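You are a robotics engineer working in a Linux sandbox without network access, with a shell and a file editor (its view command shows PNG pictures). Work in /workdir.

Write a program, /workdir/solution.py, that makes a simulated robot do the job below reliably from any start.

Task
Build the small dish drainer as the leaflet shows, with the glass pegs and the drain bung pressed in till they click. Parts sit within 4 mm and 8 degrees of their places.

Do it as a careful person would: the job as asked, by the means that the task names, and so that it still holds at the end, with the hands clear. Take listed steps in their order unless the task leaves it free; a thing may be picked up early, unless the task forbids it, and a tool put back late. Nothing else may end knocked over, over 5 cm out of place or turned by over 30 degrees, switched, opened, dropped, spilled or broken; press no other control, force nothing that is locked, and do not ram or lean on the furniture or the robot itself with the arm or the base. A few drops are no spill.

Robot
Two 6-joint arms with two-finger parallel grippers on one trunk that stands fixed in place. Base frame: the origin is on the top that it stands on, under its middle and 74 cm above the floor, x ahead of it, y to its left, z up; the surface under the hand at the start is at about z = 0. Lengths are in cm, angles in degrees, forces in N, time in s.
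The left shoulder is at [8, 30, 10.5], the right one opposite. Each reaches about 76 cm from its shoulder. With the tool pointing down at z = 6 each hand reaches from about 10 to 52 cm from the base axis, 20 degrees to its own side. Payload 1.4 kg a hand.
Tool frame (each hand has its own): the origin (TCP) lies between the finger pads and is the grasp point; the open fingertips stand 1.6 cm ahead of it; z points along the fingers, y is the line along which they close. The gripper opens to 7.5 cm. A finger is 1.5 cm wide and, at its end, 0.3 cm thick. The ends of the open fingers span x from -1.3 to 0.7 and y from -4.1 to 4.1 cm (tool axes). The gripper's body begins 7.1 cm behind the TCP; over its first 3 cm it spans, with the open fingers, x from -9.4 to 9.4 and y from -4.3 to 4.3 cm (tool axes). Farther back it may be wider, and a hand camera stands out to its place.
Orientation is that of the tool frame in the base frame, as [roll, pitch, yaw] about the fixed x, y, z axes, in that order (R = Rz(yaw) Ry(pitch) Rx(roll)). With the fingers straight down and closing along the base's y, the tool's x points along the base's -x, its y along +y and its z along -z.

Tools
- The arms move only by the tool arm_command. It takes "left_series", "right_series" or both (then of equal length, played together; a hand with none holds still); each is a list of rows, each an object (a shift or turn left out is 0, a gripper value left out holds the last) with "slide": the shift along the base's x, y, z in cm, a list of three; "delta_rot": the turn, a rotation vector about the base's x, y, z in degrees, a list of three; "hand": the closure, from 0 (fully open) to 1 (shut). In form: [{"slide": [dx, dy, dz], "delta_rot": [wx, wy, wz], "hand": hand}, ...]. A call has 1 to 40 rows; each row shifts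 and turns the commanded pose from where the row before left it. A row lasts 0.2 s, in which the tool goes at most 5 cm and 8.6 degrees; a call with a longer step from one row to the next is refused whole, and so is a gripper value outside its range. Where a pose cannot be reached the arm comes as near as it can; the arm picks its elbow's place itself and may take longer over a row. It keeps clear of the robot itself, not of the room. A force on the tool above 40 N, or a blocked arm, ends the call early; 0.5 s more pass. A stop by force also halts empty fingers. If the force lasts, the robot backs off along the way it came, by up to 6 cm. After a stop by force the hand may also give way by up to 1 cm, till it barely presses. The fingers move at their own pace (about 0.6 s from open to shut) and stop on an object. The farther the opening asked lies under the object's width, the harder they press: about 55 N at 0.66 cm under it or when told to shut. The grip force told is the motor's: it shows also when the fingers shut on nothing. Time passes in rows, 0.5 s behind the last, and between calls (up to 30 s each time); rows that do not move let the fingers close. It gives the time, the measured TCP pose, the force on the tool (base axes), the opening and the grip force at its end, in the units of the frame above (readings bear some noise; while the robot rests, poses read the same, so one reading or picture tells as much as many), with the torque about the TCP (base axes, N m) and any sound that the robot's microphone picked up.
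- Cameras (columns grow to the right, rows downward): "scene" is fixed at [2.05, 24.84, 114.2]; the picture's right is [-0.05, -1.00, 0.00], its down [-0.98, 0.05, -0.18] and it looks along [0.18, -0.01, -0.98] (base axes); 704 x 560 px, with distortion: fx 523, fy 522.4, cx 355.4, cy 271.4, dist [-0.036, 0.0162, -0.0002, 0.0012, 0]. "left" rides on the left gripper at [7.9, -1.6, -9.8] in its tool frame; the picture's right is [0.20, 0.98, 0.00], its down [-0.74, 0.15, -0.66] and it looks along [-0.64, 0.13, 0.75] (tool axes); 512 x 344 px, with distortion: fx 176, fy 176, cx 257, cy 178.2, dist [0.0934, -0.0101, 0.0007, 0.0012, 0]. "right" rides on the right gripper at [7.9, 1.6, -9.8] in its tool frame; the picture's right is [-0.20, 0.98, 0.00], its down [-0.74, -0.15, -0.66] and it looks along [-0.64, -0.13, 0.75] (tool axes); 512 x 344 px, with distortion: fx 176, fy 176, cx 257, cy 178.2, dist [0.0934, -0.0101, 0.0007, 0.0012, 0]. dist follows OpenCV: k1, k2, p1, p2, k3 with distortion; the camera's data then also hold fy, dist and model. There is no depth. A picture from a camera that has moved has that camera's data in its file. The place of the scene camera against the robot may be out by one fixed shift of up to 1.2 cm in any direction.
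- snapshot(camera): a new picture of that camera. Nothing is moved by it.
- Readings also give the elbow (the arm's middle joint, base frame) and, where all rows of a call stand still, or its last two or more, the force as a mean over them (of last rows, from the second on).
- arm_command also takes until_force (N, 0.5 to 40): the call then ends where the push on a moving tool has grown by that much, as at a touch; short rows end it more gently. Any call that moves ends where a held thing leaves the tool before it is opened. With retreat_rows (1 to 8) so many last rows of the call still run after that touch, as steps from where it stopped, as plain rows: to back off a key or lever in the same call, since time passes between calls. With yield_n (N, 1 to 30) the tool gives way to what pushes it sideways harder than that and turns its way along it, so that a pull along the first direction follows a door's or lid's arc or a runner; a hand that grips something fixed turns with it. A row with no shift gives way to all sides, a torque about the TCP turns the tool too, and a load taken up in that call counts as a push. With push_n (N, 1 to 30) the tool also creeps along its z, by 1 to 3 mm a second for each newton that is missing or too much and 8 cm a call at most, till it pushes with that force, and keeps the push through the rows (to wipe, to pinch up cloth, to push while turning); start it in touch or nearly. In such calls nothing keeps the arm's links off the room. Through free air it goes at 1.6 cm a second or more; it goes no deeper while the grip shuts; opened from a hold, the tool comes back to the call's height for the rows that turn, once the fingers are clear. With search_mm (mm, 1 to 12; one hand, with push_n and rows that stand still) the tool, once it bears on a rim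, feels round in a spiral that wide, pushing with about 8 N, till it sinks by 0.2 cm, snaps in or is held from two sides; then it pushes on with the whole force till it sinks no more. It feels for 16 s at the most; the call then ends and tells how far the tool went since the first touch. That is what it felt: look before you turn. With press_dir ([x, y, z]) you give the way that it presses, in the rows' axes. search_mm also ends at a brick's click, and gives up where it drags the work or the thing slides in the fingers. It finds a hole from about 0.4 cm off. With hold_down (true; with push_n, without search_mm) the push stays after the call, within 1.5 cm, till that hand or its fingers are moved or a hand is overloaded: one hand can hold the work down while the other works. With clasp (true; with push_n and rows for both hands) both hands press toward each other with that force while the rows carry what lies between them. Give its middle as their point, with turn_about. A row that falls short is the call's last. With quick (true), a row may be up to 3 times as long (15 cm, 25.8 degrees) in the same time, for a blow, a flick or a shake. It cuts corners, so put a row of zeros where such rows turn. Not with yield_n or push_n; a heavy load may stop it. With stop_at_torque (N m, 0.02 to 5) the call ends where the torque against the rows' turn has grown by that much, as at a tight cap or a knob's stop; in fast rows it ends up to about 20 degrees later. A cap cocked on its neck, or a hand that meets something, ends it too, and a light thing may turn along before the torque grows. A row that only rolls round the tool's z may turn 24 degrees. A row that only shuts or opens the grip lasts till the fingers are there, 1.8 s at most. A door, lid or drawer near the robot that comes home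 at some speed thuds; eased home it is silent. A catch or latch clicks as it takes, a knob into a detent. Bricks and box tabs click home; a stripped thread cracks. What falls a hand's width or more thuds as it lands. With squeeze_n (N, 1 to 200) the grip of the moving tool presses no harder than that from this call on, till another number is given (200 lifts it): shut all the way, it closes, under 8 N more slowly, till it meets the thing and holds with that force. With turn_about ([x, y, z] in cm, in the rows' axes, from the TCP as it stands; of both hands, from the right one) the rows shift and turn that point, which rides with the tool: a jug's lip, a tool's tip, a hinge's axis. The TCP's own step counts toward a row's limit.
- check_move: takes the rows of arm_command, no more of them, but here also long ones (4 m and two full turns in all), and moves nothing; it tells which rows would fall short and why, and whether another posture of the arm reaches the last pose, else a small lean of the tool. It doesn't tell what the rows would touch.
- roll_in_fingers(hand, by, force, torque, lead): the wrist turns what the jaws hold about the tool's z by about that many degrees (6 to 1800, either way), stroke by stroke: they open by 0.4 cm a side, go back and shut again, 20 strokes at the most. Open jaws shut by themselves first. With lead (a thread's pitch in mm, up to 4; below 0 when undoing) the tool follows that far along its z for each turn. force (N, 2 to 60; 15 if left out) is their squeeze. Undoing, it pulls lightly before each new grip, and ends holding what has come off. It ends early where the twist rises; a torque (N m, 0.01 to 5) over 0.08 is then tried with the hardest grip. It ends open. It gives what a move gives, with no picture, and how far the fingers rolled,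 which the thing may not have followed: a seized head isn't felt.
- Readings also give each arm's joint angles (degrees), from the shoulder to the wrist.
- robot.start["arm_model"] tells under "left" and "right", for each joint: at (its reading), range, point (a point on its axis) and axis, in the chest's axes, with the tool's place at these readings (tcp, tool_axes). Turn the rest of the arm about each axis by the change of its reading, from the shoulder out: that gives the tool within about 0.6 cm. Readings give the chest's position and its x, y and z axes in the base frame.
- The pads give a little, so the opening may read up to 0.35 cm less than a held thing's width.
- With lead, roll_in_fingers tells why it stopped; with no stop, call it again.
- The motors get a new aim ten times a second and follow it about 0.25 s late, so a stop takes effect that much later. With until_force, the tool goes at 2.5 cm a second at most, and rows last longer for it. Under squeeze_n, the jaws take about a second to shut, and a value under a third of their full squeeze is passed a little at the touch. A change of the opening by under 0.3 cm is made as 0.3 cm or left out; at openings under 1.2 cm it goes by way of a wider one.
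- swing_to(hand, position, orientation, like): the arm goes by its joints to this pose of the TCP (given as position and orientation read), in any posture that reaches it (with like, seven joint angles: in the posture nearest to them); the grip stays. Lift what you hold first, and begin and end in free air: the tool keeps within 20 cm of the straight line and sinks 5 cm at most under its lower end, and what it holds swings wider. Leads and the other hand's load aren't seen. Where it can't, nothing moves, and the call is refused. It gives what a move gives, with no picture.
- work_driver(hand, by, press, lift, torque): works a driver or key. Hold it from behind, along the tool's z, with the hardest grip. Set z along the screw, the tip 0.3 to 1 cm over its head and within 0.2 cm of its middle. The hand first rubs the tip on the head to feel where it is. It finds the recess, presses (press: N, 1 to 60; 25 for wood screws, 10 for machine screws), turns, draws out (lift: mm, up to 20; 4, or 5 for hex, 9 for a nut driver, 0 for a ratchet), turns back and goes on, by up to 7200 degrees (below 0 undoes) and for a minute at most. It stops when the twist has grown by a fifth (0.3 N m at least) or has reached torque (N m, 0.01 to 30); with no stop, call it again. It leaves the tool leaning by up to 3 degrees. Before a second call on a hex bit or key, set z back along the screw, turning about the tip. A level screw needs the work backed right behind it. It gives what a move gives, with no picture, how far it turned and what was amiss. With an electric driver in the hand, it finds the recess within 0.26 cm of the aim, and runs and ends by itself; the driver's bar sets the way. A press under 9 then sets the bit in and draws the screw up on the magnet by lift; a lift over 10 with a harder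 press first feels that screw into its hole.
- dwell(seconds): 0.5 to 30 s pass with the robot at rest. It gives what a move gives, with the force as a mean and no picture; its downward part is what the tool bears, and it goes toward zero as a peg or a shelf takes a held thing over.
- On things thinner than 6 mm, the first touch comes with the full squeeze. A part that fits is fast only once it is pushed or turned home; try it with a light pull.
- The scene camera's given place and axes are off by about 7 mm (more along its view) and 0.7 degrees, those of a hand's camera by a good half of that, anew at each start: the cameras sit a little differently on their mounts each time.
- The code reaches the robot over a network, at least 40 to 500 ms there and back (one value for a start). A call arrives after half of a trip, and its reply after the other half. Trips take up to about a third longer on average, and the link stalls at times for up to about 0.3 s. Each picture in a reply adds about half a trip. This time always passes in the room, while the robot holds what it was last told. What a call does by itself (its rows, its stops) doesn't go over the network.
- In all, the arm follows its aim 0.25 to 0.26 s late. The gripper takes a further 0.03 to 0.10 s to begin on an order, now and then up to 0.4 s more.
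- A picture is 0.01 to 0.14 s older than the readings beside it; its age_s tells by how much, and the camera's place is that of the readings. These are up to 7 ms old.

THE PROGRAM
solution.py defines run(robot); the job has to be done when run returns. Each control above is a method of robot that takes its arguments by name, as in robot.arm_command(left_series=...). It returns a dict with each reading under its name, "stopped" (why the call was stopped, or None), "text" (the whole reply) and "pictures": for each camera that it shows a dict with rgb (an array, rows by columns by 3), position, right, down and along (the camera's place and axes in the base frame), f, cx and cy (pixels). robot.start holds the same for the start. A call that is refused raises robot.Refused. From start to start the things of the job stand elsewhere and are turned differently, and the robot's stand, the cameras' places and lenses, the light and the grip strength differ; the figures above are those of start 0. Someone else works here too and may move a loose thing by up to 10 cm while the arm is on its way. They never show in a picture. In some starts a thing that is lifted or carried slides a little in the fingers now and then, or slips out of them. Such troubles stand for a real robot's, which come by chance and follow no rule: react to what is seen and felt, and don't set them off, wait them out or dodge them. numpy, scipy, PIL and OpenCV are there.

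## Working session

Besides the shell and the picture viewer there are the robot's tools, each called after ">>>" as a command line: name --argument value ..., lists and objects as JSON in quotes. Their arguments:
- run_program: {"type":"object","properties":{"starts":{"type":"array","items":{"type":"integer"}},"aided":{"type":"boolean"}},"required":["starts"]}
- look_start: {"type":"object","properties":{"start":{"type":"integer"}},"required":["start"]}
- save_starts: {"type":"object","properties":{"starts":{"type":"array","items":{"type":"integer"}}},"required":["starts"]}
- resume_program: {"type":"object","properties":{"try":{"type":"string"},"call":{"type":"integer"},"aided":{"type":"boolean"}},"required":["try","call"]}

Start 0 reads:
t: 0.0
left_position: [40.0, 29.65, 13.11]
left_orientation: [-179.4, 0.6, -179.5]
left_contact_force: [0.1, -0.2, 0.7]
left_torque: [0.02, 0.01, 0.0]
left_opening: 7.5
left_gripper_force: 0.1
left_joint angles: [0.2, 24.8, 0.0, 72.8, 81.8, 89.4, 0.7]
left_elbow: [19.1, 30.0, 34.5]
right_position: [39.92, -29.71, 13.04]
right_orientation: [179.6, 0.4, 179.5]
right_contact_force: [-0.8, 0.2, -0.9]
right_torque: [0.02, 0.03, 0.0]
right_opening: 7.5
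right_gripper_force: 0.1
right_joint angles: [0.2, 24.8, 0.0, 72.9, 81.9, 89.6, 0.7]
right_elbow: [19.11, -29.9, 34.49]
chest position: [-0.0, -0.0, 10.49]
chest axes: [[1.0, 0.0, 0.0], [0.0, 1.0, 0.0], [0.0, 0.0, 1.0]]
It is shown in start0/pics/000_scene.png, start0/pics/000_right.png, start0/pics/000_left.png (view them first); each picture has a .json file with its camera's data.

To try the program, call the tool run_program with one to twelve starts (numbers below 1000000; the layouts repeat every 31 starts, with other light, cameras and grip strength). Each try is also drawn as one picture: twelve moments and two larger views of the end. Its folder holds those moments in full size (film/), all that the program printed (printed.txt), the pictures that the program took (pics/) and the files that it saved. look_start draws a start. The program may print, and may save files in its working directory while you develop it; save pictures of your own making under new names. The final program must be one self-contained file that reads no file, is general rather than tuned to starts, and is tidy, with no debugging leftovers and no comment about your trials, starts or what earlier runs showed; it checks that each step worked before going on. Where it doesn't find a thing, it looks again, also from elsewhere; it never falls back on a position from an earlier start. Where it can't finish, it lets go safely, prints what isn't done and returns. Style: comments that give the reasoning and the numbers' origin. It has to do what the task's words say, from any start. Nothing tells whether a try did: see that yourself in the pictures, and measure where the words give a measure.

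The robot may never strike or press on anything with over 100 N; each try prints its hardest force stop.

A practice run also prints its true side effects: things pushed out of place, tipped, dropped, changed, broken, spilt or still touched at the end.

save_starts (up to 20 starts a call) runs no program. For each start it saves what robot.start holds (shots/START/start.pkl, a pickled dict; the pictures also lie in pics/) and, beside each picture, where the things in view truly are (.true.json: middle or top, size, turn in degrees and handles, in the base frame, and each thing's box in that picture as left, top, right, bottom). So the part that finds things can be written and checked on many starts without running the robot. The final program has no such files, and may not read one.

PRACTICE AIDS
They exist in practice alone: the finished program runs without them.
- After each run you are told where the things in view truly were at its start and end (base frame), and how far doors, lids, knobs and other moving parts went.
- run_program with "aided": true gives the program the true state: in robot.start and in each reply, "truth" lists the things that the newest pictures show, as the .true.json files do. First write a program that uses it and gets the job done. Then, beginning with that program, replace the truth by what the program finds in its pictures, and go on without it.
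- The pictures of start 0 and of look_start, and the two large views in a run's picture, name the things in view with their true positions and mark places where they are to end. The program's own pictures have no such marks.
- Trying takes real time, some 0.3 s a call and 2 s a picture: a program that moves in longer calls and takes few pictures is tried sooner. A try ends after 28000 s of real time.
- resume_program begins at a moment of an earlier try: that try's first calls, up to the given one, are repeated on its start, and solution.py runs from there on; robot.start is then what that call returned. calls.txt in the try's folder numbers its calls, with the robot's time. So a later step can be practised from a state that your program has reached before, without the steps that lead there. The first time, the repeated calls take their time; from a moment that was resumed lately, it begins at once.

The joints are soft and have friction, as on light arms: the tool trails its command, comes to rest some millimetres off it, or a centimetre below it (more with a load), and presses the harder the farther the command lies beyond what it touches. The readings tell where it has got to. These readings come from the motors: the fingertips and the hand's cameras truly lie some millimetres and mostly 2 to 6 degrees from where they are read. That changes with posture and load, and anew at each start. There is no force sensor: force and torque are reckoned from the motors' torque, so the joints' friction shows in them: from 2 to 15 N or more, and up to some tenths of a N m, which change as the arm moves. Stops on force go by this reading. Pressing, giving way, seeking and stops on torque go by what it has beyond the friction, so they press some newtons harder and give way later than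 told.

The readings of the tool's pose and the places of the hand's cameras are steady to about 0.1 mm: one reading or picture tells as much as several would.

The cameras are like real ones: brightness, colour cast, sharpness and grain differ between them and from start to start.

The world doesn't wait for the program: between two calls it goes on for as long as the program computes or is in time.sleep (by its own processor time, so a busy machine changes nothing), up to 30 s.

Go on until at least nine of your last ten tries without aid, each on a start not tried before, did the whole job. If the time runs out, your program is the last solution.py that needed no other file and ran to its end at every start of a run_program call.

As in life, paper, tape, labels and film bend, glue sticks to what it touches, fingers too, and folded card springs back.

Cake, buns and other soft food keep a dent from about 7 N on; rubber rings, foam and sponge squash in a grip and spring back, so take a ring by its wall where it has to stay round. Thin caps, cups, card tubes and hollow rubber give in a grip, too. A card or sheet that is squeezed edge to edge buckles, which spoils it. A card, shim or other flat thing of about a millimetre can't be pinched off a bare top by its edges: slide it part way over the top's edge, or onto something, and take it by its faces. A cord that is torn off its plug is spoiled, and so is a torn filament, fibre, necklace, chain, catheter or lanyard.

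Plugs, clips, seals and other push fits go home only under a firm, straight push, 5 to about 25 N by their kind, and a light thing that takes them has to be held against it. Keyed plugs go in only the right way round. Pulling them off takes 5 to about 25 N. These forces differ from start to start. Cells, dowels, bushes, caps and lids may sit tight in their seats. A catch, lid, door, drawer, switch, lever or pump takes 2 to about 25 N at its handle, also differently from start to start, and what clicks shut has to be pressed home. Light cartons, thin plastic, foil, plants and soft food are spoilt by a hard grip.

```bash
cd /workdir; ls -laR . | head -60; cat start0/pics/*.json; nproc; free -g; python3 -V
```

```text
.:
total 16
drwxr-xr-x  4 agent agent 4096 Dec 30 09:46 .
drwxr-xr-x 22 root  root  4096 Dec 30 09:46 ..
drwxr-xr-x  2 agent agent 4096 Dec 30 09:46 pics
drwxr-xr-x  3 agent agent 4096 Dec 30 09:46 start0

./pics:
total 8
drwxr-xr-x 2 agent agent 4096 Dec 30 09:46 .
drwxr-xr-x 4 agent agent 4096 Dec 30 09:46 ..

./start0:
total 12
drwxr-xr-x 3 agent agent 4096 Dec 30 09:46 .
drwxr-xr-x 4 agent agent 4096 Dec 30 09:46 ..
drwxr-xr-x 2 agent agent 4096 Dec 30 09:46 pics

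./start0/pics:
total 960
drwxr-xr-x 2 agent agent   4096 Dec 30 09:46 .
drwxr-xr-x 3 agent agent   4096 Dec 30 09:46 ..
-rw-r--r-- 1 agent agent    269 Jan  1  1970 000_left.json
-rw-r--r-- 1 agent agent 243091 Jan  1  1970 000_left.png
-rw-r--r-- 1 agent agent    273 Jan  1  1970 000_right.json
-rw-r--r-- 1 agent agent 208733 Jan  1  1970 000_right.png
-rw-r--r-- 1 agent agent    269 Jan  1  1970 000_scene.json
-rw-r--r-- 1 agent agent 504286 Jan  1  1970 000_scene.png
{"position": [32.09, 28.0, 22.78], "right": [-0.2093, 0.9778, -0.013], "down": [0.73, 0.165, 0.6632], "along": [0.6506, 0.1293, -0.7483], "f": 176.0, "cx": 257.0, "cy": 178.2, "fy": 176.0, "dist": [0.0934, -0.0101, 0.0007, 0.0012, 0], "model": "radial", "age_s": 0.043}{"position": [32.03, -28.04, 22.82], "right": [0.2139, 0.9768, 0.0079], "down": [0.732, -0.1656, 0.6607], "along": [0.6467, -0.1356, -0.7506], "f": 176.0, "cx": 257.0, "cy": 178.2, "fy": 176.0, "dist": [0.0934, -0.0101, 0.0007, 0.0012, 0], "model": "radial", "age_s": 0.05}{"position": [2.05, 24.84, 114.2], "right": [-0.0549, -0.9985, 0.0], "down": [-0.9818, 0.054, -0.182], "along": [0.1817, -0.01, -0.9833], "f": 523.0, "cx": 355.4, "cy": 271.4, "fy": 522.4, "dist": [-0.036, 0.0162, -0.0002, 0.0012, 0], "model": "radial", "age_s": 0.039}2
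               total        used        free      shared  buff/cache   available
Mem:               3           0           3           0           0           3
Swap:              0           0           0
Python 3.13.15
```

View /workdir/start0/pics/000_scene.png

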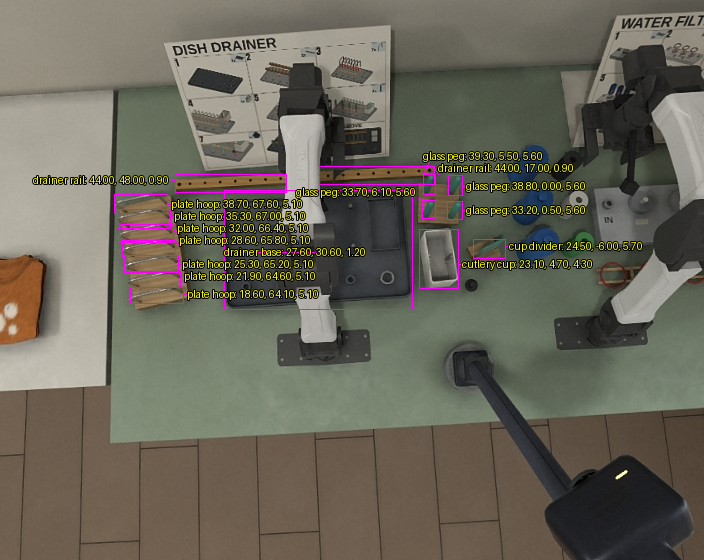

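View /workdir/start0/pics/000_right.png

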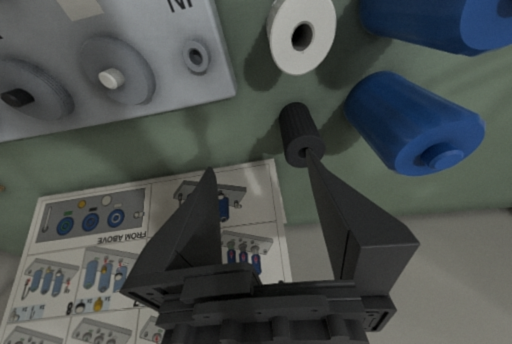

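View /workdir/start0/pics/000_left.png

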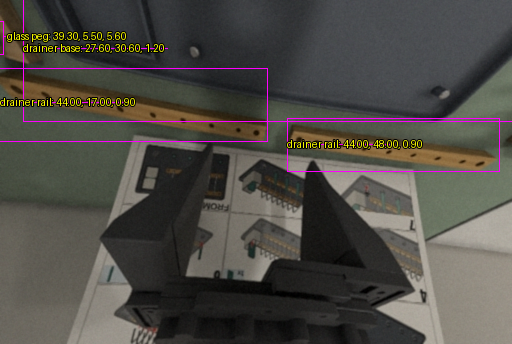

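>>> save_starts --starts '[0,1,2,3,4,5,6,7,8,9,10,11,12,13,14,15,16,17,18,19]'

```text
shots/0: start.pkl, pics/000_scene.true.json, pics/000_right.true.json, pics/000_left.true.json
shots/1: start.pkl, pics/000_scene.true.json, pics/000_right.true.json, pics/000_left.true.json
shots/2: start.pkl, pics/000_scene.true.json, pics/000_right.true.json, pics/000_left.true.json
shots/3: start.pkl, pics/000_scene.true.json, pics/000_right.true.json, pics/000_left.true.json
shots/4: start.pkl, pics/000_scene.true.json, pics/000_right.true.json, pics/000_left.true.json
shots/5: start.pkl, pics/000_scene.true.json, pics/000_right.true.json, pics/000_left.true.json
shots/6: start.pkl, pics/000_scene.true.json, pics/000_right.true.json, pics/000_left.true.json
shots/7: start.pkl, pics/000_scene.true.json, pics/000_right.true.json, pics/000_left.true.json
shots/8: start.pkl, pics/000_scene.true.json, pics/000_right.true.json, pics/000_left.true.json
shots/9: start.pkl, pics/000_scene.true.json, pics/000_right.true.json, pics/000_left.true.json
shots/10: start.pkl, pics/000_scene.true.json, pics/000_right.true.json, pics/000_left.true.json
shots/11: start.pkl, pics/000_scene.true.json, pics/000_right.true.json, pics/000_left.true.json
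shots/12: start.pkl, pics/000_scene.true.json, pics/000_right.true.json, pics/000_left.true.json
shots/13: start.pkl, pics/000_scene.true.json, pics/000_right.true.json, pics/000_left.true.json
shots/14: start.pkl, pics/000_scene.true.json, pics/000_right.true.json, pics/000_left.true.json
shots/15: start.pkl, pics/000_scene.true.json, pics/000_right.true.json, pics/000_left.true.json
shots/16: start.pkl, pics/000_scene.true.json, pics/000_right.true.json, pics/000_left.true.json
shots/17: start.pkl, pics/000_scene.true.json, pics/000_right.true.json, pics/000_left.true.json
shots/18: start.pkl, pics/000_scene.true.json, pics/000_right.true.json, pics/000_left.true.json
shots/19: start.pkl, pics/000_scene.true.json, pics/000_right.true.json, pics/000_left.true.json
```

>>> look_start --start 1

```text
t: 0.0
left_position: [39.98, 29.68, 12.99]
left_orientation: [-179.6, 0.5, -179.6]
left_contact_force: [-1.3, -0.1, 0.0]
left_torque: [0.01, -0.01, -0.03]
left_opening: 7.5
left_gripper_force: 0.0
left_joint angles: [0.2, 24.8, 0.0, 73.1, 81.6, 89.6, 0.7]
left_elbow: [19.09, 29.9, 34.49]
right_position: [39.96, -29.71, 13.05]
right_orientation: [179.6, 0.5, -180.0]
right_contact_force: [0.5, 0.3, -0.2]
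right_torque: [0.04, 0.01, 0.01]
right_opening: 7.5
right_gripper_force: 0.1
right_joint angles: [0.3, 24.8, 0.0, 72.9, 81.8, 89.6, 0.3]
right_elbow: [19.11, -29.88, 34.5]
chest position: [0.02, 0.0, 10.49]
chest axes: [[1.0, 0.0, 0.0], [0.0, 1.0, 0.0], [0.0, 0.0, 1.0]]
pictures: runs/002_start1/pics/000_scene.png, runs/002_start1/pics/000_right.png, runs/002_start1/pics/000_left.png
```

>>> save_starts --starts '[20,21,22,23,24,25,26,27,28,29,30]'

```text
shots/20: start.pkl, pics/000_scene.true.json, pics/000_right.true.json, pics/000_left.true.json
shots/21: start.pkl, pics/000_scene.true.json, pics/000_right.true.json, pics/000_left.true.json
shots/22: start.pkl, pics/000_scene.true.json, pics/000_right.true.json, pics/000_left.true.json
shots/23: start.pkl, pics/000_scene.true.json, pics/000_right.true.json, pics/000_left.true.json
shots/24: start.pkl, pics/000_scene.true.json, pics/000_right.true.json, pics/000_left.true.json
shots/25: start.pkl, pics/000_scene.true.json, pics/000_right.true.json, pics/000_left.true.json
shots/26: start.pkl, pics/000_scene.true.json, pics/000_right.true.json, pics/000_left.true.json
shots/27: start.pkl, pics/000_scene.true.json, pics/000_right.true.json, pics/000_left.true.json
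shots/28: start.pkl, pics/000_scene.true.json, pics/000_right.true.json, pics/000_left.true.json
shots/29: start.pkl, pics/000_scene.true.json, pics/000_right.true.json, pics/000_left.true.json
shots/30: start.pkl, pics/000_scene.true.json, pics/000_right.true.json, pics/000_left.true.json
```

```bash
cd /workdir; ls shots/0 shots/0/pics; cat shots/0/pics/000_scene.true.json; echo; python3 -c "
import pickle
d=pickle.load(open('shots/0/start.pkl','rb'))
for k,v in d.items():
    if k=='pictures':
        for c,p in v.items(): print(c,{a:(b if a!='rgb' else b.shape) for a,b in p.items()})
    else: print(k,repr(v))
"; pip list 2>/dev/null
```

```text
shots/0:
pics
start.pkl

shots/0/pics:
000_left.json
000_left.png
000_left.true.json
000_right.json
000_right.png
000_right.true.json
000_scene.json
000_scene.png
000_scene.true.json
{"time_s": 0.0, "things": [{"name": "drainer base", "centre": [27.6, 30.6, 1.2], "size": [40.0, 24.0, 2.3], "yaw": -89.0, "tilt": 0, "foot_top_z": [0.0, 2.3], "box": [224, 190, 412, 309]}, {"name": "drainer rail", "centre": [44.0, 48.0, 0.9], "size": [27.4, 2.2, 1.8], "yaw": -90.0, "tilt": 0, "foot_top_z": [0.0, 1.8], "box": [175, 174, 286, 192]}, {"name": "drainer rail", "centre": [44.0, 17.0, 0.9], "size": [27.4, 2.2, 1.8], "yaw": -90.0, "tilt": 0, "foot_top_z": [0.0, 1.8], "box": [319, 166, 434, 184]}, {"name": "plate hoop", "centre": [18.6, 64.1, 5.1], "size": [0.6, 9.8, 9.4], "yaw": 10.0, "tilt": 0, "foot_top_z": [0.4, 9.8], "box": [130, 287, 183, 303]}, {"name": "plate hoop", "centre": [21.9, 64.6, 5.1], "size": [0.6, 9.8, 9.4], "yaw": 10.0, "tilt": 0, "foot_top_z": [0.4, 9.8], "box": [127, 271, 180, 287]}, {"name": "plate hoop", "centre": [25.3, 65.2, 5.1], "size": [0.6, 9.8, 9.4], "yaw": 10.0, "tilt": 0, "foot_top_z": [0.4, 9.8], "box":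 [124, 255, 178, 272]}, {"name": "plate hoop", "centre": [28.6, 65.8, 5.1], "size": [0.6, 9.8, 9.4], "yaw": 10.0, "tilt": 0, "foot_top_z": [0.4, 9.8], "box": [122, 240, 175, 257]}, {"name": "plate hoop", "centre": [32.0, 66.4, 5.1], "size": [0.6, 9.8, 9.4], "yaw": 10.0, "tilt": 0, "foot_top_z": [0.4, 9.8], "box": [119, 224, 173, 242]}, {"name": "plate hoop", "centre": [35.3, 67.0, 5.1], "size": [0.6, 9.8, 9.4], "yaw": 10.0, "tilt": 0, "foot_top_z": [0.4, 9.8], "box": [117, 209, 170, 228]}, {"name": "plate hoop", "centre": [38.7, 67.6, 5.1], "size": [0.6, 9.8, 9.4], "yaw": 10.0, "tilt": 0, "foot_top_z": [0.4, 9.8], "box": [114, 194, 167, 213]}, {"name": "cutlery cup", "centre": [23.1, 4.7, 4.3], "size": [5.6, 11.0, 8.5], "yaw": -87.0, "tilt": 0, "foot_top_z": [0.0, 8.5], "box": [419, 229, 458, 288]}, {"name": "cup divider", "centre": [24.5, -6.0, 5.7], "size": [4.9, 0.4, 10.5], "yaw": -69.0, "tilt": 0, "foot_top_z": [0.4, 10.9], "box": [473, 239, 505, 258]}, {"name": "glass peg", "centre": [33.7, 6.1, 5.6], "size": [1.6, 1.6, 10.6], "yaw": -96.0, "tilt": 0, "foot_top_z": [0.3, 10.9], "box": [422, 200, 435, 218]}, {"name": "glass peg", "centre": [39.3, 5.5, 5.6], "size": [1.6, 1.6, 10.6], "yaw": -96.0, "tilt": 0, "foot_top_z": [0.3, 10.9], "box": [423, 174, 435, 194]}, {"name": "glass peg", "centre": [33.2, 0.5, 5.6], "size": [1.6, 1.6, 10.6], "yaw": -96.0, "tilt": 0, "foot_top_z": [0.3, 10.9], "box": [447, 201, 462, 219]}, {"name": "glass peg", "centre": [38.8, 0.0, 5.6], "size": [1.6, 1.6, 10.6], "yaw": -96.0, "tilt": 0, "foot_top_z": [0.3, 10.9], "box": [448, 175, 462, 195]}]}
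stopped None
text 't: 0.0\nleft_position: [40.0, 29.65, 13.11]\nleft_orientation: [-179.4, 0.6, -179.5]\nleft_contact_force: [0.1, -0.2, 0.7]\nleft_torque: [0.02, 0.01, 0.0]\nleft_opening: 7.5\nleft_gripper_force: 0.1\nleft_joint angles: [0.2, 24.8, 0.0, 72.8, 81.8, 89.4, 0.7]\nleft_elbow: [19.1, 30.0, 34.5]\nright_position: [39.92, -29.71, 13.04]\nright_orientation: [179.6, 0.4, 179.5]\nright_contact_force: [-0.8, 0.2, -0.9]\nright_torque: [0.02, 0.03, 0.0]\nright_opening: 7.5\nright_gripper_force: 0.1\nright_joint angles: [0.2, 24.8, 0.0, 72.9, 81.9, 89.6, 0.7]\nright_elbow: [19.11, -29.9, 34.49]\nchest position: [-0.0, -0.0, 10.49]\nchest axes: [[1.0, 0.0, 0.0], [0.0, 1.0, 0.0], [0.0, 0.0, 1.0]]'
t 0.0
left_position [40.0, 29.65, 13.11]
left_orientation [-179.4, 0.6, -179.5]
left_contact_force [0.1, -0.2, 0.7]
left_torque [0.02, 0.01, 0.0]
left_opening 7.5
left_gripper_force 0.1
left_joint angles [0.2, 24.8, 0.0, 72.8, 81.8, 89.4, 0.7]
left_elbow [19.1, 30.0, 34.5]
right_position [39.92, -29.71, 13.04]
right_orientation [179.6, 0.4, 179.5]
right_contact_force [-0.8, 0.2, -0.9]
right_torque [0.02, 0.03, 0.0]
right_opening 7.5
right_gripper_force 0.1
right_joint angles [0.2, 24.8, 0.0, 72.9, 81.9, 89.6, 0.7]
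right_elbow [19.11, -29.9, 34.49]
chest position [-0.0, -0.0, 10.49]
chest axes [[1.0, 0.0, 0.0], [0.0, 1.0, 0.0], [0.0, 0.0, 1.0]]
scene {'position': array([  2.05,  24.84, 114.2 ]), 'right': array([-0.0549, -0.9985,  0.    ]), 'down': array([-0.9818,  0.054 , -0.182 ]), 'along': array([ 0.1817, -0.01  , -0.9833]), 'f': 523.0, 'cx': 355.4, 'cy': 271.4, 'fy': 522.4, 'dist': array([-0.036 ,  0.0162, -0.0002,  0.0012,  0.    ]), 'model': 'radial', 'age_s': 0.039, 'rgb': (560, 704, 3)}
right {'position': array([ 32.03, -28.04,  22.82]), 'right': array([0.2139, 0.9768, 0.0079]), 'down': array([ 0.732 , -0.1656,  0.6607]), 'along': array([ 0.6467, -0.1356, -0.7506]), 'f': 176.0, 'cx': 257.0, 'cy': 178.2, 'fy': 176.0, 'dist': array([ 0.0934, -0.0101,  0.0007,  0.0012,  0.    ]), 'model': 'radial', 'age_s': 0.05, 'rgb': (344, 512, 3)}
left {'position': array([32.09, 28.  , 22.78]), 'right': array([-0.2093,  0.9778, -0.013 ]), 'down': array([0.73  , 0.165 , 0.6632]), 'along': array([ 0.6506,  0.1293, -0.7483]), 'f': 176.0, 'cx': 257.0, 'cy': 178.2, 'fy': 176.0, 'dist': array([ 0.0934, -0.0101,  0.0007,  0.0012,  0.    ]), 'model': 'radial', 'age_s': 0.043, 'rgb': (344, 512, 3)}
arm_model {'left': {'at': [0.2, 24.75, 0.0, 72.82, 81.78, 89.4, 0.71], 'range': [[-148.0, 173.0], [-88.0, 118.0], [0.0, 0.0], [2.0, 175.0], [-88.0, 88.0], [2.0, 178.0], [-118.0, 118.0]], 'point': [[6.0, 30.0, -4.09], [8.0, 29.99, 0.0], [8.0, 29.99, 0.0], [19.05, 29.95, 23.98], [44.13, 29.87, 26.7], [48.17, 29.85, 19.34], [44.26, 29.83, 15.77]], 'axis': [[0.0, 0.0, -1.0], [0.0035, 1.0, 0.0], [0.0, 0.0, 0.0], [0.0035, 1.0, 0.0], [0.0035, 1.0, 0.0], [0.9999, -0.0035, 0.0113], [-0.0113, 0.0105, 0.9999]], 'slides': [False, False, False, False, False, False, False], 'tcp': [40.0, 29.65, 2.62], 'tool_axes': [[-0.9999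, -0.0089, -0.0112], [-0.0088, 0.9999, -0.0106], [0.0113, -0.0105, -0.9999]]}, 'right': {'at': [0.21, 24.8, 0.0, 72.92, 81.87, 89.6, 0.72], 'range': [[-148.0, 173.0], [-88.0, 118.0], [0.0, 0.0], [2.0, 175.0], [-88.0, 88.0], [2.0, 178.0], [-118.0, 118.0]], 'point': [[6.0, -30.0, -4.09], [8.0, -29.99, 0.0], [8.0, -29.99, 0.0], [19.08, -29.95, 23.97], [44.16, -29.86, 26.62], [48.16, -29.85, 19.25], [44.24, -29.83, 15.69]], 'axis': [[0.0, 0.0, 1.0], [-0.0037, 1.0, 0.0], [0.0, 0.0, 0.0], [-0.0037, 1.0, 0.0], [-0.0037, 1.0, 0.0], [-1.0, -0.0037, -0.0072], [0.0071, 0.0071, -1.0]], 'slides': [False, False, False, False, False, False, False], 'tcp': [39.93, -29.7, 2.56], 'tool_axes': [[-0.9999, 0.0089, -0.0071], [0.0088, 0.9999, 0.0071], [0.0071, 0.0071, -1.0]]}}
```

View /workdir/runs/002_start1/pics/000_scene.png

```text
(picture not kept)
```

```bash
cd /workdir; python3 -c "
import json,pickle,numpy as np
for s in range(31):
    T={}
    for c in ['scene','left','right']:
        d=json.load(open(f'shots/{s}/pics/000_{c}.true.json'))
        for t in d['things']:
            T[(t['name'],tuple(t['centre']))]=t
    st=pickle.load(open(f'shots/{s}/start.pkl','rb'))
    p=st['pictures']['scene']
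    print('==',s,p['position'],p['right'],p['along'],p['f'],p['rgb'].shape, st['pictures']['left']['f'],st['pictures']['left']['rgb'].shape,st['left_position'])
    by={}
    for (n,c),t in T.items(): by.setdefault(n,[]).append(t)
    out=[]
    for n,l in by.items():
        if n in('plate hoop','glass peg'):
            out.append(f'{n} x{len(l)} {np.mean([t[\"centre\"] for t in l],0).round(1)} {l[0][\"yaw\"]}')
        else:
            for t in l: out.append(f'{n} {t[\"centre\"]} {t[\"yaw\"]}')
    print('   ',' | '.join(out))
"; python3 -c "
import numpy,scipy,cv2,PIL;print(numpy.__version__,scipy.__version__,cv2.__version__,PIL.__version__)"; which gcc g++ cc; python3 -c "import torch"; python3 -c "import matplotlib"; python3 -c "import numba"; python3 -c "import sklearn"
```

```text
== 0 [  2.05  24.84 114.2 ] [-0.0549 -0.9985  0.    ] [ 0.1817 -0.01   -0.9833] 523.0 (560, 704, 3) 176.0 (344, 512, 3) [40.0, 29.65, 13.11]
    drainer base [27.6, 30.6, 1.2] -89.0 | drainer rail [44.0, 48.0, 0.9] -90.0 | drainer rail [44.0, 17.0, 0.9] -90.0 | plate hoop x7 [28.6 65.8  5.1] 10.0 | cutlery cup [23.1, 4.7, 4.3] -87.0 | cup divider [24.5, -6.0, 5.7] -69.0 | glass peg x4 [36.2  3.   5.6] -96.0
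== 1 [-12.24   4.5  146.57] [ 0.5223 -0.8528  0.    ] [ 0.2836  0.1737 -0.9431] 654.2 (560, 704, 3) 176.0 (344, 512, 3) [39.98, 29.68, 12.99]
    drainer base [26.7, 31.4, 1.2] -91.0 | drainer rail [42.9, 47.7, 0.9] -88.0 | drainer rail [44.8, 12.3, 0.9] -92.0 | plate hoop x7 [22.8 63.   5.1] -5.0 | cutlery cup [19.4, 4.5, 4.3] -87.0 | cup divider [25.8, -5.5, 5.7] -83.0 | glass peg x4 [35.7  3.5  5.6] -90.0
== 2 [-60.91 -68.34  83.61] [ 0.7385 -0.6743  0.    ] [ 0.5841  0.6397 -0.4996] 672.7 (560, 704, 3) 176.0 (344, 512, 3) [39.99, 29.6, 12.12]
    drainer base [25.9, 31.5, 1.2] -91.0 | drainer rail [41.9, 51.9, 0.9] -90.0 | drainer rail [41.7, 19.3, 0.9] -91.0 | plate hoop x7 [18.8 62.8  5.1] 3.0 | cutlery cup [18.0, 5.0, 4.3] -91.0 | cup divider [27.0, -7.7, 5.7] -74.0 | glass peg x4 [33.8  2.8  5.6] -92.0
== 3 [  0.7   28.98 114.92] [-0.1378 -0.9905  0.    ] [ 0.1829 -0.0254 -0.9828] 543.6 (560, 704, 3) 176.0 (344, 512, 3) [39.96, 29.6, 13.43]
    drainer base [28.4, 35.4, 1.2] -90.0 | drainer rail [46.3, 54.5, 0.9] -88.0 | drainer rail [49.0, 22.0, 0.9] -90.0 | plate hoop x7 [26.  67.2  5.1] -7.0 | cutlery cup [24.8, 9.9, 4.3] -94.0 | cup divider [28.5, 0.6, 5.7] -77.0 | glass peg x4 [39.6  8.6  5.6] -87.0
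== 4 [-22.72 113.5  157.78] [-0.8326 -0.5539  0.    ] [ 0.3068 -0.4612 -0.8325] 733.0 (560, 704, 3) 176.0 (344, 512, 3) [39.98, 29.68, 12.21]
    drainer base [32.3, 31.6, 1.2] -87.0 | drainer rail [48.5, 49.7, 0.9] -88.0 | drainer rail [49.8, 19.8, 0.9] -93.0 | plate hoop x7 [24.6 62.6  5.1] -8.0 | cutlery cup [25.9, 4.7, 4.3] -92.0 | cup divider [28.8, -6.6, 5.7] -87.0 | glass peg x4 [39.8  1.7  5.6] -105.0
== 5 [-35.9  -45.72  67.39] [ 0.7429 -0.6694  0.    ] [ 0.5935  0.6586 -0.4627] 486.7 (560, 704, 3) 176.0 (344, 512, 3) [39.91, 29.64, 12.27]
    drainer base [30.5, 38.0, 1.2] -101.0 | drainer rail [49.0, 53.1, 0.9] -90.0 | drainer rail [49.0, 22.0, 0.9] -90.0 | plate hoop x5 [20.6 68.2  5.1] 3.0 | cutlery cup [22.2, 10.6, 4.3] -81.0 | cup divider [29.0, 0.1, 5.7] -100.0 | glass peg x4 [40.5  6.9  5.6] -69.0 | drain bung [11.3, 13.2, 1.3] -58.0 | white filter cartridge [38.5, -20.5, 4.0] -90.0
== 6 [-12.74  -2.95 143.39] [ 0.6072 -0.7946  0.    ] [ 0.2998  0.2291 -0.9261] 672.2 (560, 704, 3) 176.0 (344, 512, 3) [39.99, 29.66, 13.32]
    drainer base [27.9, 32.4, 1.2] -92.0 | drainer rail [44.5, 46.6, 0.9] -88.0 | drainer rail [45.0, 15.6, 0.9] -95.0 | plate hoop x7 [28.3 63.6  5.1] -6.0 | cutlery cup [17.2, 4.5, 4.3] -94.0 | cup divider [23.5, -5.5, 5.7] -97.0 | glass peg x4 [34.2  2.8  5.6] -89.0
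== 7 [-20.91 -34.03  91.39] [ 0.8747 -0.4847  0.    ] [ 0.3445  0.6218 -0.7034] 707.4 (560, 704, 3) 176.0 (344, 512, 3) [39.94, 29.66, 13.11]
    drainer base [25.3, 31.8, 1.2] -91.0 | drainer rail [43.7, 49.7, 0.9] -89.0 | drainer rail [44.0, 17.0, 0.9] -90.0 | plate hoop x7 [21.4 62.3  5.1] -1.0 | cutlery cup [21.1, 4.9, 4.3] -99.0 | cup divider [31.0, -6.7, 5.7] -98.0 | glass peg x4 [35.7  4.2  5.6] -106.0
== 8 [-54.93 -54.13 104.42] [ 0.7858 -0.6184  0.    ] [ 0.4717  0.5993 -0.6468] 733.0 (560, 704, 3) 176.0 (344, 512, 3) [39.95, 29.61, 13.11]
    drainer base [25.7, 32.0, 1.2] -91.0 | drainer rail [43.9, 47.7, 0.9] -93.0 | drainer rail [43.5, 17.3, 0.9] -91.0 | plate hoop x7 [17.9 63.2  5.1] 18.0 | cutlery cup [19.8, 6.0, 4.3] -81.0 | cup divider [28.0, -6.9, 5.7] -99.0 | glass peg x4 [34.6  4.   5.6] -75.0
== 9 [ 2.01 98.06 69.95] [-0.972  -0.2351  0.    ] [ 0.174  -0.7194 -0.6725] 688.4 (560, 704, 3) 176.0 (344, 512, 3) [39.97, 29.68, 13.06]
    drainer base [28.2, 31.1, 1.2] -89.0 | drainer rail [44.2, 48.9, 0.9] -91.0 | drainer rail [44.1, 17.4, 0.9] -89.0 | plate hoop x7 [24.5 60.2  5.1] -1.0 | cutlery cup [17.8, 5.3, 4.3] -96.0 | cup divider [35.6, -6.3, 5.7] -63.0 | glass peg x4 [35.8  4.2  5.6] -83.0
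== 10 [-26.46 -45.02  80.36] [ 0.8832 -0.4689  0.    ] [ 0.3784  0.7127 -0.5906] 717.1 (560, 704, 3) 176.0 (344, 512, 3) [39.97, 29.63, 12.47]
    drainer base [25.4, 33.1, 1.2] -86.0 | drainer rail [45.5, 46.6, 0.9] -91.0 | drainer rail [44.0, 17.0, 0.9] -90.0 | plate hoop x7 [18.7 64.1  5.1] -14.0 | cutlery cup [17.1, 6.7, 4.3] -77.0 | cup divider [29.1, -7.0, 5.7] -87.0 | glass peg x4 [36.   3.2  5.6] -90.0
== 11 [ 0.72 99.88 72.02] [-0.9537 -0.3008  0.    ] [ 0.2142 -0.6794 -0.7018] 684.0 (560, 704, 3) 176.0 (344, 512, 3) [39.91, 29.66, 13.11]
    drainer base [25.6, 36.1, 1.2] -89.0 | drainer rail [41.4, 53.0, 0.9] -92.0 | drainer rail [41.2, 16.1, 0.9] -91.0 | plate hoop x7 [25.6 64.9  5.1] -3.0 | cutlery cup [21.4, 5.3, 4.3] -92.0 | cup divider [29.5, -3.2, 5.7] -92.0 | glass peg x4 [33.4  8.4  5.6] -90.0
== 12 [  1.27  22.73 111.25] [-0.004 -1.     0.   ] [ 2.034e-01 -8.000e-04 -9.791e-01] 546.9 (560, 704, 3) 176.0 (344, 512, 3) [39.99, 29.63, 13.05]
    drainer base [26.8, 27.1, 1.2] -95.0 | drainer rail [44.8, 45.1, 0.9] -90.0 | drainer rail [44.0, 12.0, 0.9] -90.0 | plate hoop x7 [29.4 60.3  5.1] -3.0 | cutlery cup [17.8, 1.2, 4.3] -90.0 | cup divider [24.8, -6.7, 5.7] -86.0 | glass peg x4 [35.2 -4.1  5.6] -59.0
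== 13 [-16.29 -45.41  83.13] [ 0.8808 -0.4734  0.    ] [ 0.3618  0.6732 -0.6448] 688.6 (560, 704, 3) 176.0 (344, 512, 3) [39.96, 29.67, 13.21]
    drainer base [26.0, 31.2, 1.2] -89.0 | drainer rail [41.8, 50.8, 0.9] -94.0 | drainer rail [42.8, 19.3, 0.9] -86.0 | plate hoop x6 [19.2 61.5  5.1] 7.0 | cutlery cup [16.9, 4.4, 4.3] -92.0 | cup divider [28.1, -7.0, 5.7] -75.0 | glass peg x4 [34.1  4.5  5.6] -85.0 | drain bung [21.5, -6.1, 1.3] -65.0
== 14 [-18.45 122.18  93.68] [-0.8903 -0.4553  0.    ] [ 0.3525 -0.6893 -0.6329] 733.0 (560, 704, 3) 176.0 (344, 512, 3) [39.92, 29.66, 12.84]
    drainer base [27.3, 31.4, 1.2] -87.0 | drainer rail [44.1, 50.3, 0.9] -90.0 | drainer rail [44.0, 13.0, 0.9] -92.0 | plate hoop x7 [26.9 64.3  5.1] -8.0 | cutlery cup [23.7, 4.4, 4.3] -95.0 | cup divider [23.9, -4.3, 5.7] -103.0 | glass peg x3 [36.7  1.1  5.6] -87.0 | drain bung [14.0, 0.9, 1.3] -109.0
== 15 [-30.17 -49.84  72.74] [ 0.8052 -0.593   0.    ] [ 0.4943  0.6712 -0.5523] 500.3 (560, 704, 3) 176.0 (344, 512, 3) [39.92, 29.69, 13.43]
    drainer base [28.3, 34.0, 1.2] -91.0 | drainer rail [44.0, 48.0, 0.9] -90.0 | drainer rail [44.0, 17.0, 0.9] -90.0 | plate hoop x5 [20.1 64.   5.1] -13.0 | cutlery cup [18.0, 8.3, 4.3] -92.0 | cup divider [28.6, -8.0, 5.7] -106.0 | glass peg x4 [35.2  4.   5.6] -71.0 | drain bung [10.8, -3.7, 1.3] -114.0 | black filter cartridge [42.5, -25.5, 4.0] -90.0
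== 16 [-49.39  76.51  84.34] [-0.633  -0.7742  0.    ] [ 0.6472 -0.5292 -0.5488] 733.0 (560, 704, 3) 176.0 (344, 512, 3) [39.98, 29.6, 13.04]
    drainer base [27.4, 7.6, 1.2] -91.0 | drainer rail [49.0, 23.0, 0.9] -90.0 | drainer rail [47.3, -6.5, 0.9] -88.0 | plate hoop x7 [34.1 38.7  5.1] 8.0 | cutlery cup [22.6, -19.8, 4.3] -88.0 | cup divider [32.8, -32.4, 5.7] -90.0 | glass peg x4 [ 38.8 -19.4   5.6] -89.0
== 17 [-22.67 -51.5   75.54] [ 0.8471 -0.5315  0.    ] [ 0.4391  0.6998 -0.5634] 516.5 (560, 704, 3) 176.0 (344, 512, 3) [39.91, 29.66, 13.02]
    drainer base [27.1, 32.7, 1.2] -94.0 | drainer rail [43.2, 47.3, 0.9] -89.0 | drainer rail [45.9, 17.3, 0.9] -91.0 | plate hoop x7 [16.2 63.6  5.1] 12.0 | cutlery cup [19.6, 5.1, 4.3] -81.0 | cup divider [24.1, -5.9, 5.7] -105.0 | glass peg x4 [34.8  2.3  5.6] -106.0
== 18 [ -0.91  27.09 114.68] [-0.11   -0.9939  0.    ] [ 0.1818 -0.0201 -0.9831] 532.5 (560, 704, 3) 176.0 (344, 512, 3) [39.97, 29.62, 11.08]
    drainer base [27.3, 33.2, 1.2] -86.0 | drainer rail [43.7, 48.3, 0.9] -89.0 | drainer rail [43.8, 12.2, 0.9] -91.0 | plate hoop x7 [24.4 66.4  5.1] 5.0 | cutlery cup [19.5, 6.8, 4.3] -95.0 | cup divider [25.3, -2.5, 5.7] -86.0 | glass peg x4 [34.6  1.5  5.6] -90.0
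== 19 [-11.33  25.53 113.34] [ 0.0101 -0.9999  0.    ] [ 0.2626  0.0026 -0.9649] 542.8 (560, 704, 3) 176.0 (344, 512, 3) [39.96, 29.66, 13.43]
    drainer base [27.4, 33.4, 1.2] -93.0 | drainer rail [44.0, 48.0, 0.9] -90.0 | drainer rail [44.2, 19.0, 0.9] -90.0 | plate hoop x7 [21.3 66.2  5.1] 9.0 | cutlery cup [23.6, 4.7, 4.3] -86.0 | cup divider [26.0, -7.1, 5.7] -80.0 | glass peg x4 [36.2  3.   5.6] -97.0
== 20 [-28.54 -49.    71.25] [ 0.7786 -0.6275  0.    ] [ 0.5188  0.6438 -0.5625] 539.8 (560, 704, 3) 176.0 (344, 512, 3) [39.95, 29.66, 13.08]
    drainer base [25.8, 31.7, 1.2] -89.0 | drainer rail [43.1, 53.8, 0.9] -91.0 | drainer rail [43.6, 13.3, 0.9] -93.0 | plate hoop x6 [26.1 61.4  5.1] 2.0 | cutlery cup [16.9, 6.6, 4.3] -95.0 | cup divider [23.9, -7.1, 5.7] -111.0 | glass peg x4 [34.2  0.8  5.6] -81.0 | drain bung [10.4, -4.7, 1.3] -66.0
== 21 [-35.21 128.15  83.37] [-0.8111 -0.5849  0.    ] [ 0.4845 -0.672  -0.5601] 733.0 (560, 704, 3) 176.0 (344, 512, 3) [39.94, 29.68, 12.52]
    drainer base [30.0, 37.1, 1.2] -86.0 | drainer rail [46.4, 54.5, 0.9] -88.0 | drainer rail [49.0, 22.0, 0.9] -90.0 | plate hoop x7 [22.2 67.   5.1] -5.0 | cutlery cup [22.6, 10.3, 4.3] -100.0 | glass peg x4 [40.3  7.8  5.6] -87.0 | drain bung [12.4, 3.4, 1.3] -119.0
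== 22 [-23.8   69.63  94.87] [-0.5993 -0.8005  0.    ] [ 0.4198 -0.3143 -0.8515] 514.1 (560, 704, 3) 176.0 (344, 512, 3) [39.93, 29.67, 13.06]
    drainer base [26.6, 32.6, 1.2] -98.0 | drainer rail [44.0, 48.0, 0.9] -90.0 | drainer rail [44.0, 17.0, 0.9] -90.0 | plate hoop x7 [20.5 64.4  5.1] -11.0 | cutlery cup [20.0, 5.5, 4.3] -96.0 | cup divider [23.9, -3.6, 5.7] -107.0 | glass peg x4 [35.2 -0.8  5.6] -113.0
== 23 [-66.8  -66.65 144.2 ] [ 0.7715 -0.6362  0.    ] [ 0.4506  0.5464 -0.706 ] 733.0 (560, 704, 3) 176.0 (344, 512, 3) [39.98, 29.63, 13.06]
    drainer base [27.3, 32.4, 1.2] -94.0 | drainer rail [44.1, 50.3, 0.9] -93.0 | drainer rail [44.7, 15.3, 0.9] -91.0 | plate hoop x6 [17.2 63.3  5.1] -7.0 | cutlery cup [12.9, 4.6, 4.3] -90.0 | cup divider [35.0, -7.4, 5.7] -65.0 | glass peg x4 [34.2  4.2  5.6] -85.0 | drain bung [18.0, -6.7, 1.3] -117.0
== 24 [ -0.68 102.91  70.12] [-0.9747 -0.2237  0.    ] [ 0.1689 -0.7358 -0.6558] 629.4 (560, 704, 3) 176.0 (344, 512, 3) [39.95, 29.63, 12.37]
    drainer base [26.4, 33.4, 1.2] -87.0 | drainer rail [43.1, 53.6, 0.9] -91.0 | drainer rail [44.8, 11.7, 0.9] -85.0 | plate hoop x7 [19.1 63.   5.1] 6.0 | cutlery cup [15.1, 5.7, 4.3] -106.0 | cup divider [30.1, -5.5, 5.7] -110.0 | glass peg x4 [35.5  5.1  5.6] -94.0
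== 25 [-27.48 -53.53 117.96] [ 0.8839 -0.4677  0.    ] [ 0.3172  0.5994 -0.7349] 733.0 (560, 704, 3) 176.0 (344, 512, 3) [39.91, 29.65, 13.02]
    drainer base [26.9, 34.0, 1.2] -85.0 | drainer rail [43.6, 52.7, 0.9] -90.0 | drainer rail [44.0, 17.0, 0.9] -90.0 | plate hoop x7 [26.6 63.8  5.1] 7.0 | cutlery cup [17.6, 4.8, 4.3] -93.0 | cup divider [23.7, -7.6, 5.7] -81.0 | glass peg x4 [35.4  1.4  5.6] -71.0
== 26 [-17.52  17.83 139.22] [-0.0981 -0.9952  0.    ] [ 0.263  -0.0259 -0.9644] 733.0 (560, 704, 3) 176.0 (344, 512, 3) [40.01, 29.66, 13.44]
    drainer base [27.6, 11.5, 1.2] -92.0 | drainer rail [43.6, 26.8, 0.9] -92.0 | drainer rail [43.7, -2.7, 0.9] -93.0 | plate hoop x7 [21.8 45.   5.1] -16.0 | cutlery cup [18.4, -15.9, 4.3] -91.0 | cup divider [23.5, -25.2, 5.7] -82.0 | glass peg x4 [ 33.8 -16.6   5.6] -91.0
== 27 [ -3.15  17.45 114.17] [ 0.3501 -0.9367  0.    ] [ 0.2805  0.1048 -0.9541] 479.8 (560, 704, 3) 176.0 (344, 512, 3) [39.99, 29.65, 11.99]
    drainer base [26.0, 31.7, 1.2] -90.0 | drainer rail [45.2, 47.8, 0.9] -93.0 | drainer rail [43.6, 16.1, 0.9] -90.0 | plate hoop x7 [23.7 65.1  5.1] -3.0 | cutlery cup [19.4, 5.8, 4.3] -99.0 | cup divider [26.8, -6.4, 5.7] -94.0 | glass peg x4 [35.4  4.   5.6] -104.0
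== 28 [-35.72 -75.17 151.51] [ 0.8628 -0.5055  0.    ] [ 0.3337  0.5695 -0.7512] 733.0 (560, 704, 3) 176.0 (344, 512, 3) [39.96, 29.68, 11.21]
    drainer base [25.9, 33.9, 1.2] -84.0 | drainer rail [44.4, 49.9, 0.9] -88.0 | drainer rail [43.3, 17.2, 0.9] -89.0 | plate hoop x7 [25.2 65.7  5.1] -1.0 | cutlery cup [21.1, 5.8, 4.3] -69.0 | cup divider [26.6, -8.5, 5.7] -88.0 | glass peg x4 [34.9  1.7  5.6] -103.0
== 29 [-23.89 -40.63  83.06] [ 0.8777 -0.4793  0.    ] [ 0.3733  0.6837 -0.6271] 716.4 (560, 704, 3) 176.0 (344, 512, 3) [39.99, 29.63, 13.03]
    drainer base [27.3, 31.6, 1.2] -96.0 | drainer rail [44.6, 46.2, 0.9] -90.0 | drainer rail [44.0, 17.0, 0.9] -90.0 | plate hoop x7 [22.3 65.5  5.1] 7.0 | cutlery cup [15.4, 6.0, 4.3] -90.0 | cup divider [24.4, -6.9, 5.7] -87.0 | glass peg x4 [34.2  2.   5.6] -84.0
== 30 [-48.12 101.44 100.67] [-0.6811 -0.7321  0.    ] [ 0.5537 -0.5152 -0.6542] 733.0 (560, 704, 3) 176.0 (344, 512, 3) [39.91, 29.66, 13.77]
    drainer base [28.2, 32.1, 1.2] -91.0 | drainer rail [44.0, 48.0, 0.9] -90.0 | drainer rail [44.0, 16.5, 0.9] -89.0 | plate hoop x7 [21.9 62.7  5.1] 14.0 | cutlery cup [18.1, 6.5, 4.3] -98.0 | cup divider [24.3, -7.4, 5.7] -86.0 | glass peg x3 [33.7 -0.   5.6] -93.0 | drain bung [4.6, 9.0, 1.3] -68.0
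2.3.5 1.16.1 4.12.0 12.3.0which: no gcc in (/usr/local/sbin:/usr/local/bin:/usr/sbin:/usr/bin:/sbin:/bin)
which: no g++ in (/usr/local/sbin:/usr/local/bin:/usr/sbin:/usr/bin:/sbin:/bin)
which: no cc in (/usr/local/sbin:/usr/local/bin:/usr/sbin:/usr/bin:/sbin:/bin)
Traceback (most recent call last):
  File "<string>", line 1, in <module>
    import torch
ModuleNotFoundError: No module named 'torch'
Traceback (most recent call last):
  File "<string>", line 1, in <module>
    import matplotlib
ModuleNotFoundError: No module named 'matplotlib'
Traceback (most recent call last):
  File "<string>", line 1, in <module>
    import numba
ModuleNotFoundError: No module named 'numba'
Traceback (most recent call last):
  File "<string>", line 1, in <module>
    import sklearn
ModuleNotFoundError: No module named 'sklearn'
```

```bash
cd /workdir; mkdir -p v; python3 -c "
import cv2,numpy as np
ims=[cv2.resize(cv2.imread(f'shots/{s}/pics/000_scene.png'),(528,420),interpolation=cv2.INTER_AREA) for s in range(12)]
cv2.imwrite('v/m0.png',np.vstack([np.hstack(ims[i*4:i*4+4]) for i in range(3)]))
"
```

```text
(no output)
```

View /workdir/v/m0.png

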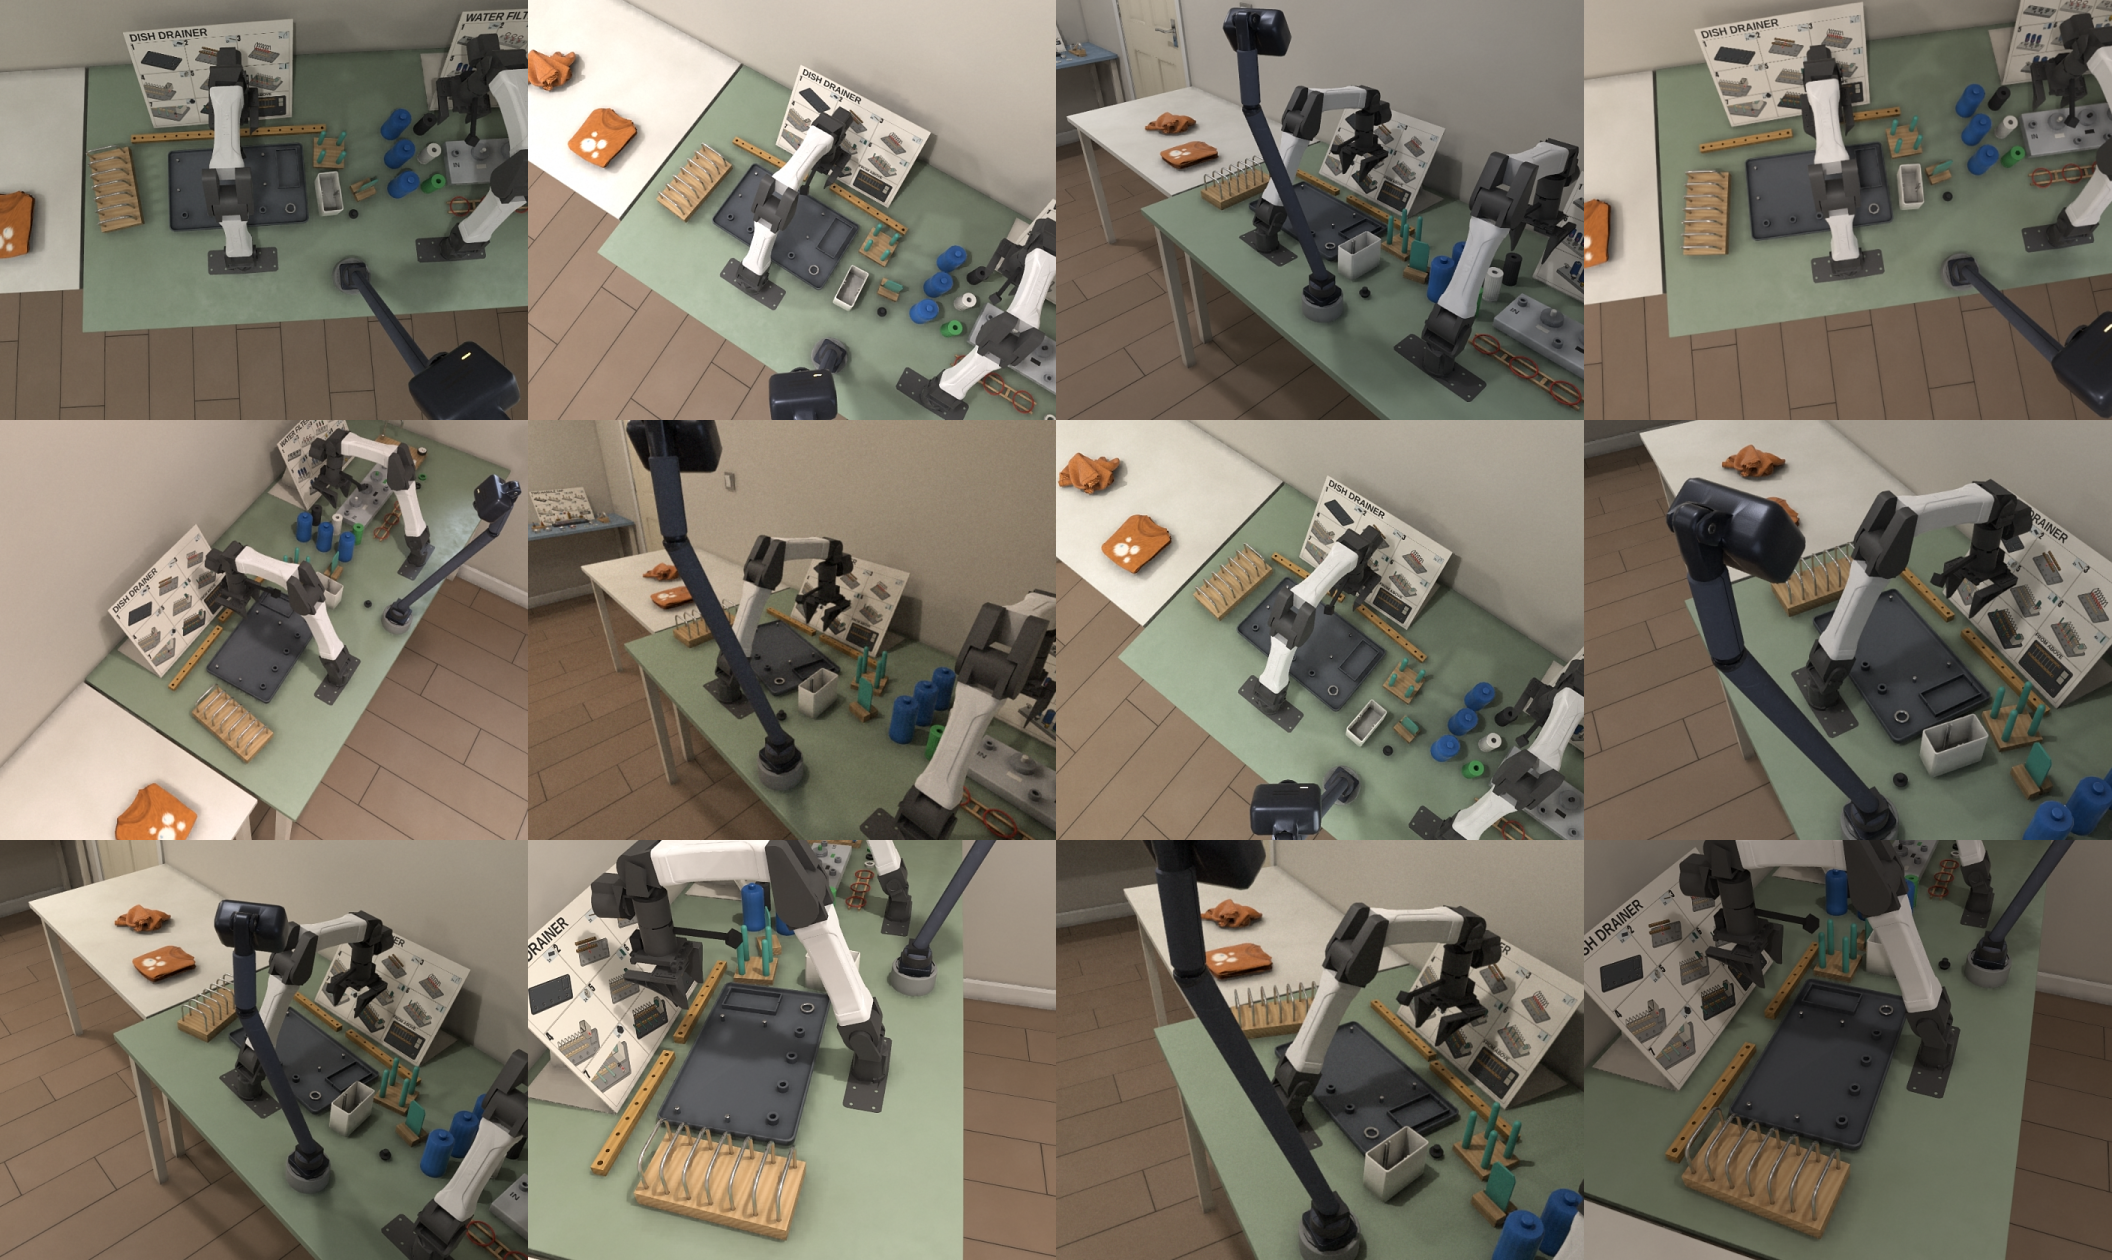

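```bash
cd /workdir; python3 -c "
import cv2,numpy as np
S=[12,13,14,15,16,17,18,20,21,23,26,30]
ims=[cv2.resize(cv2.imread(f'shots/{s}/pics/000_scene.png'),(528,420),interpolation=cv2.INTER_AREA) for s in S]
cv2.imwrite('v/m0.png',np.vstack([np.hstack(ims[i*4:i*4+4]) for i in range(3)]))
"
```

```text
(no output)
```

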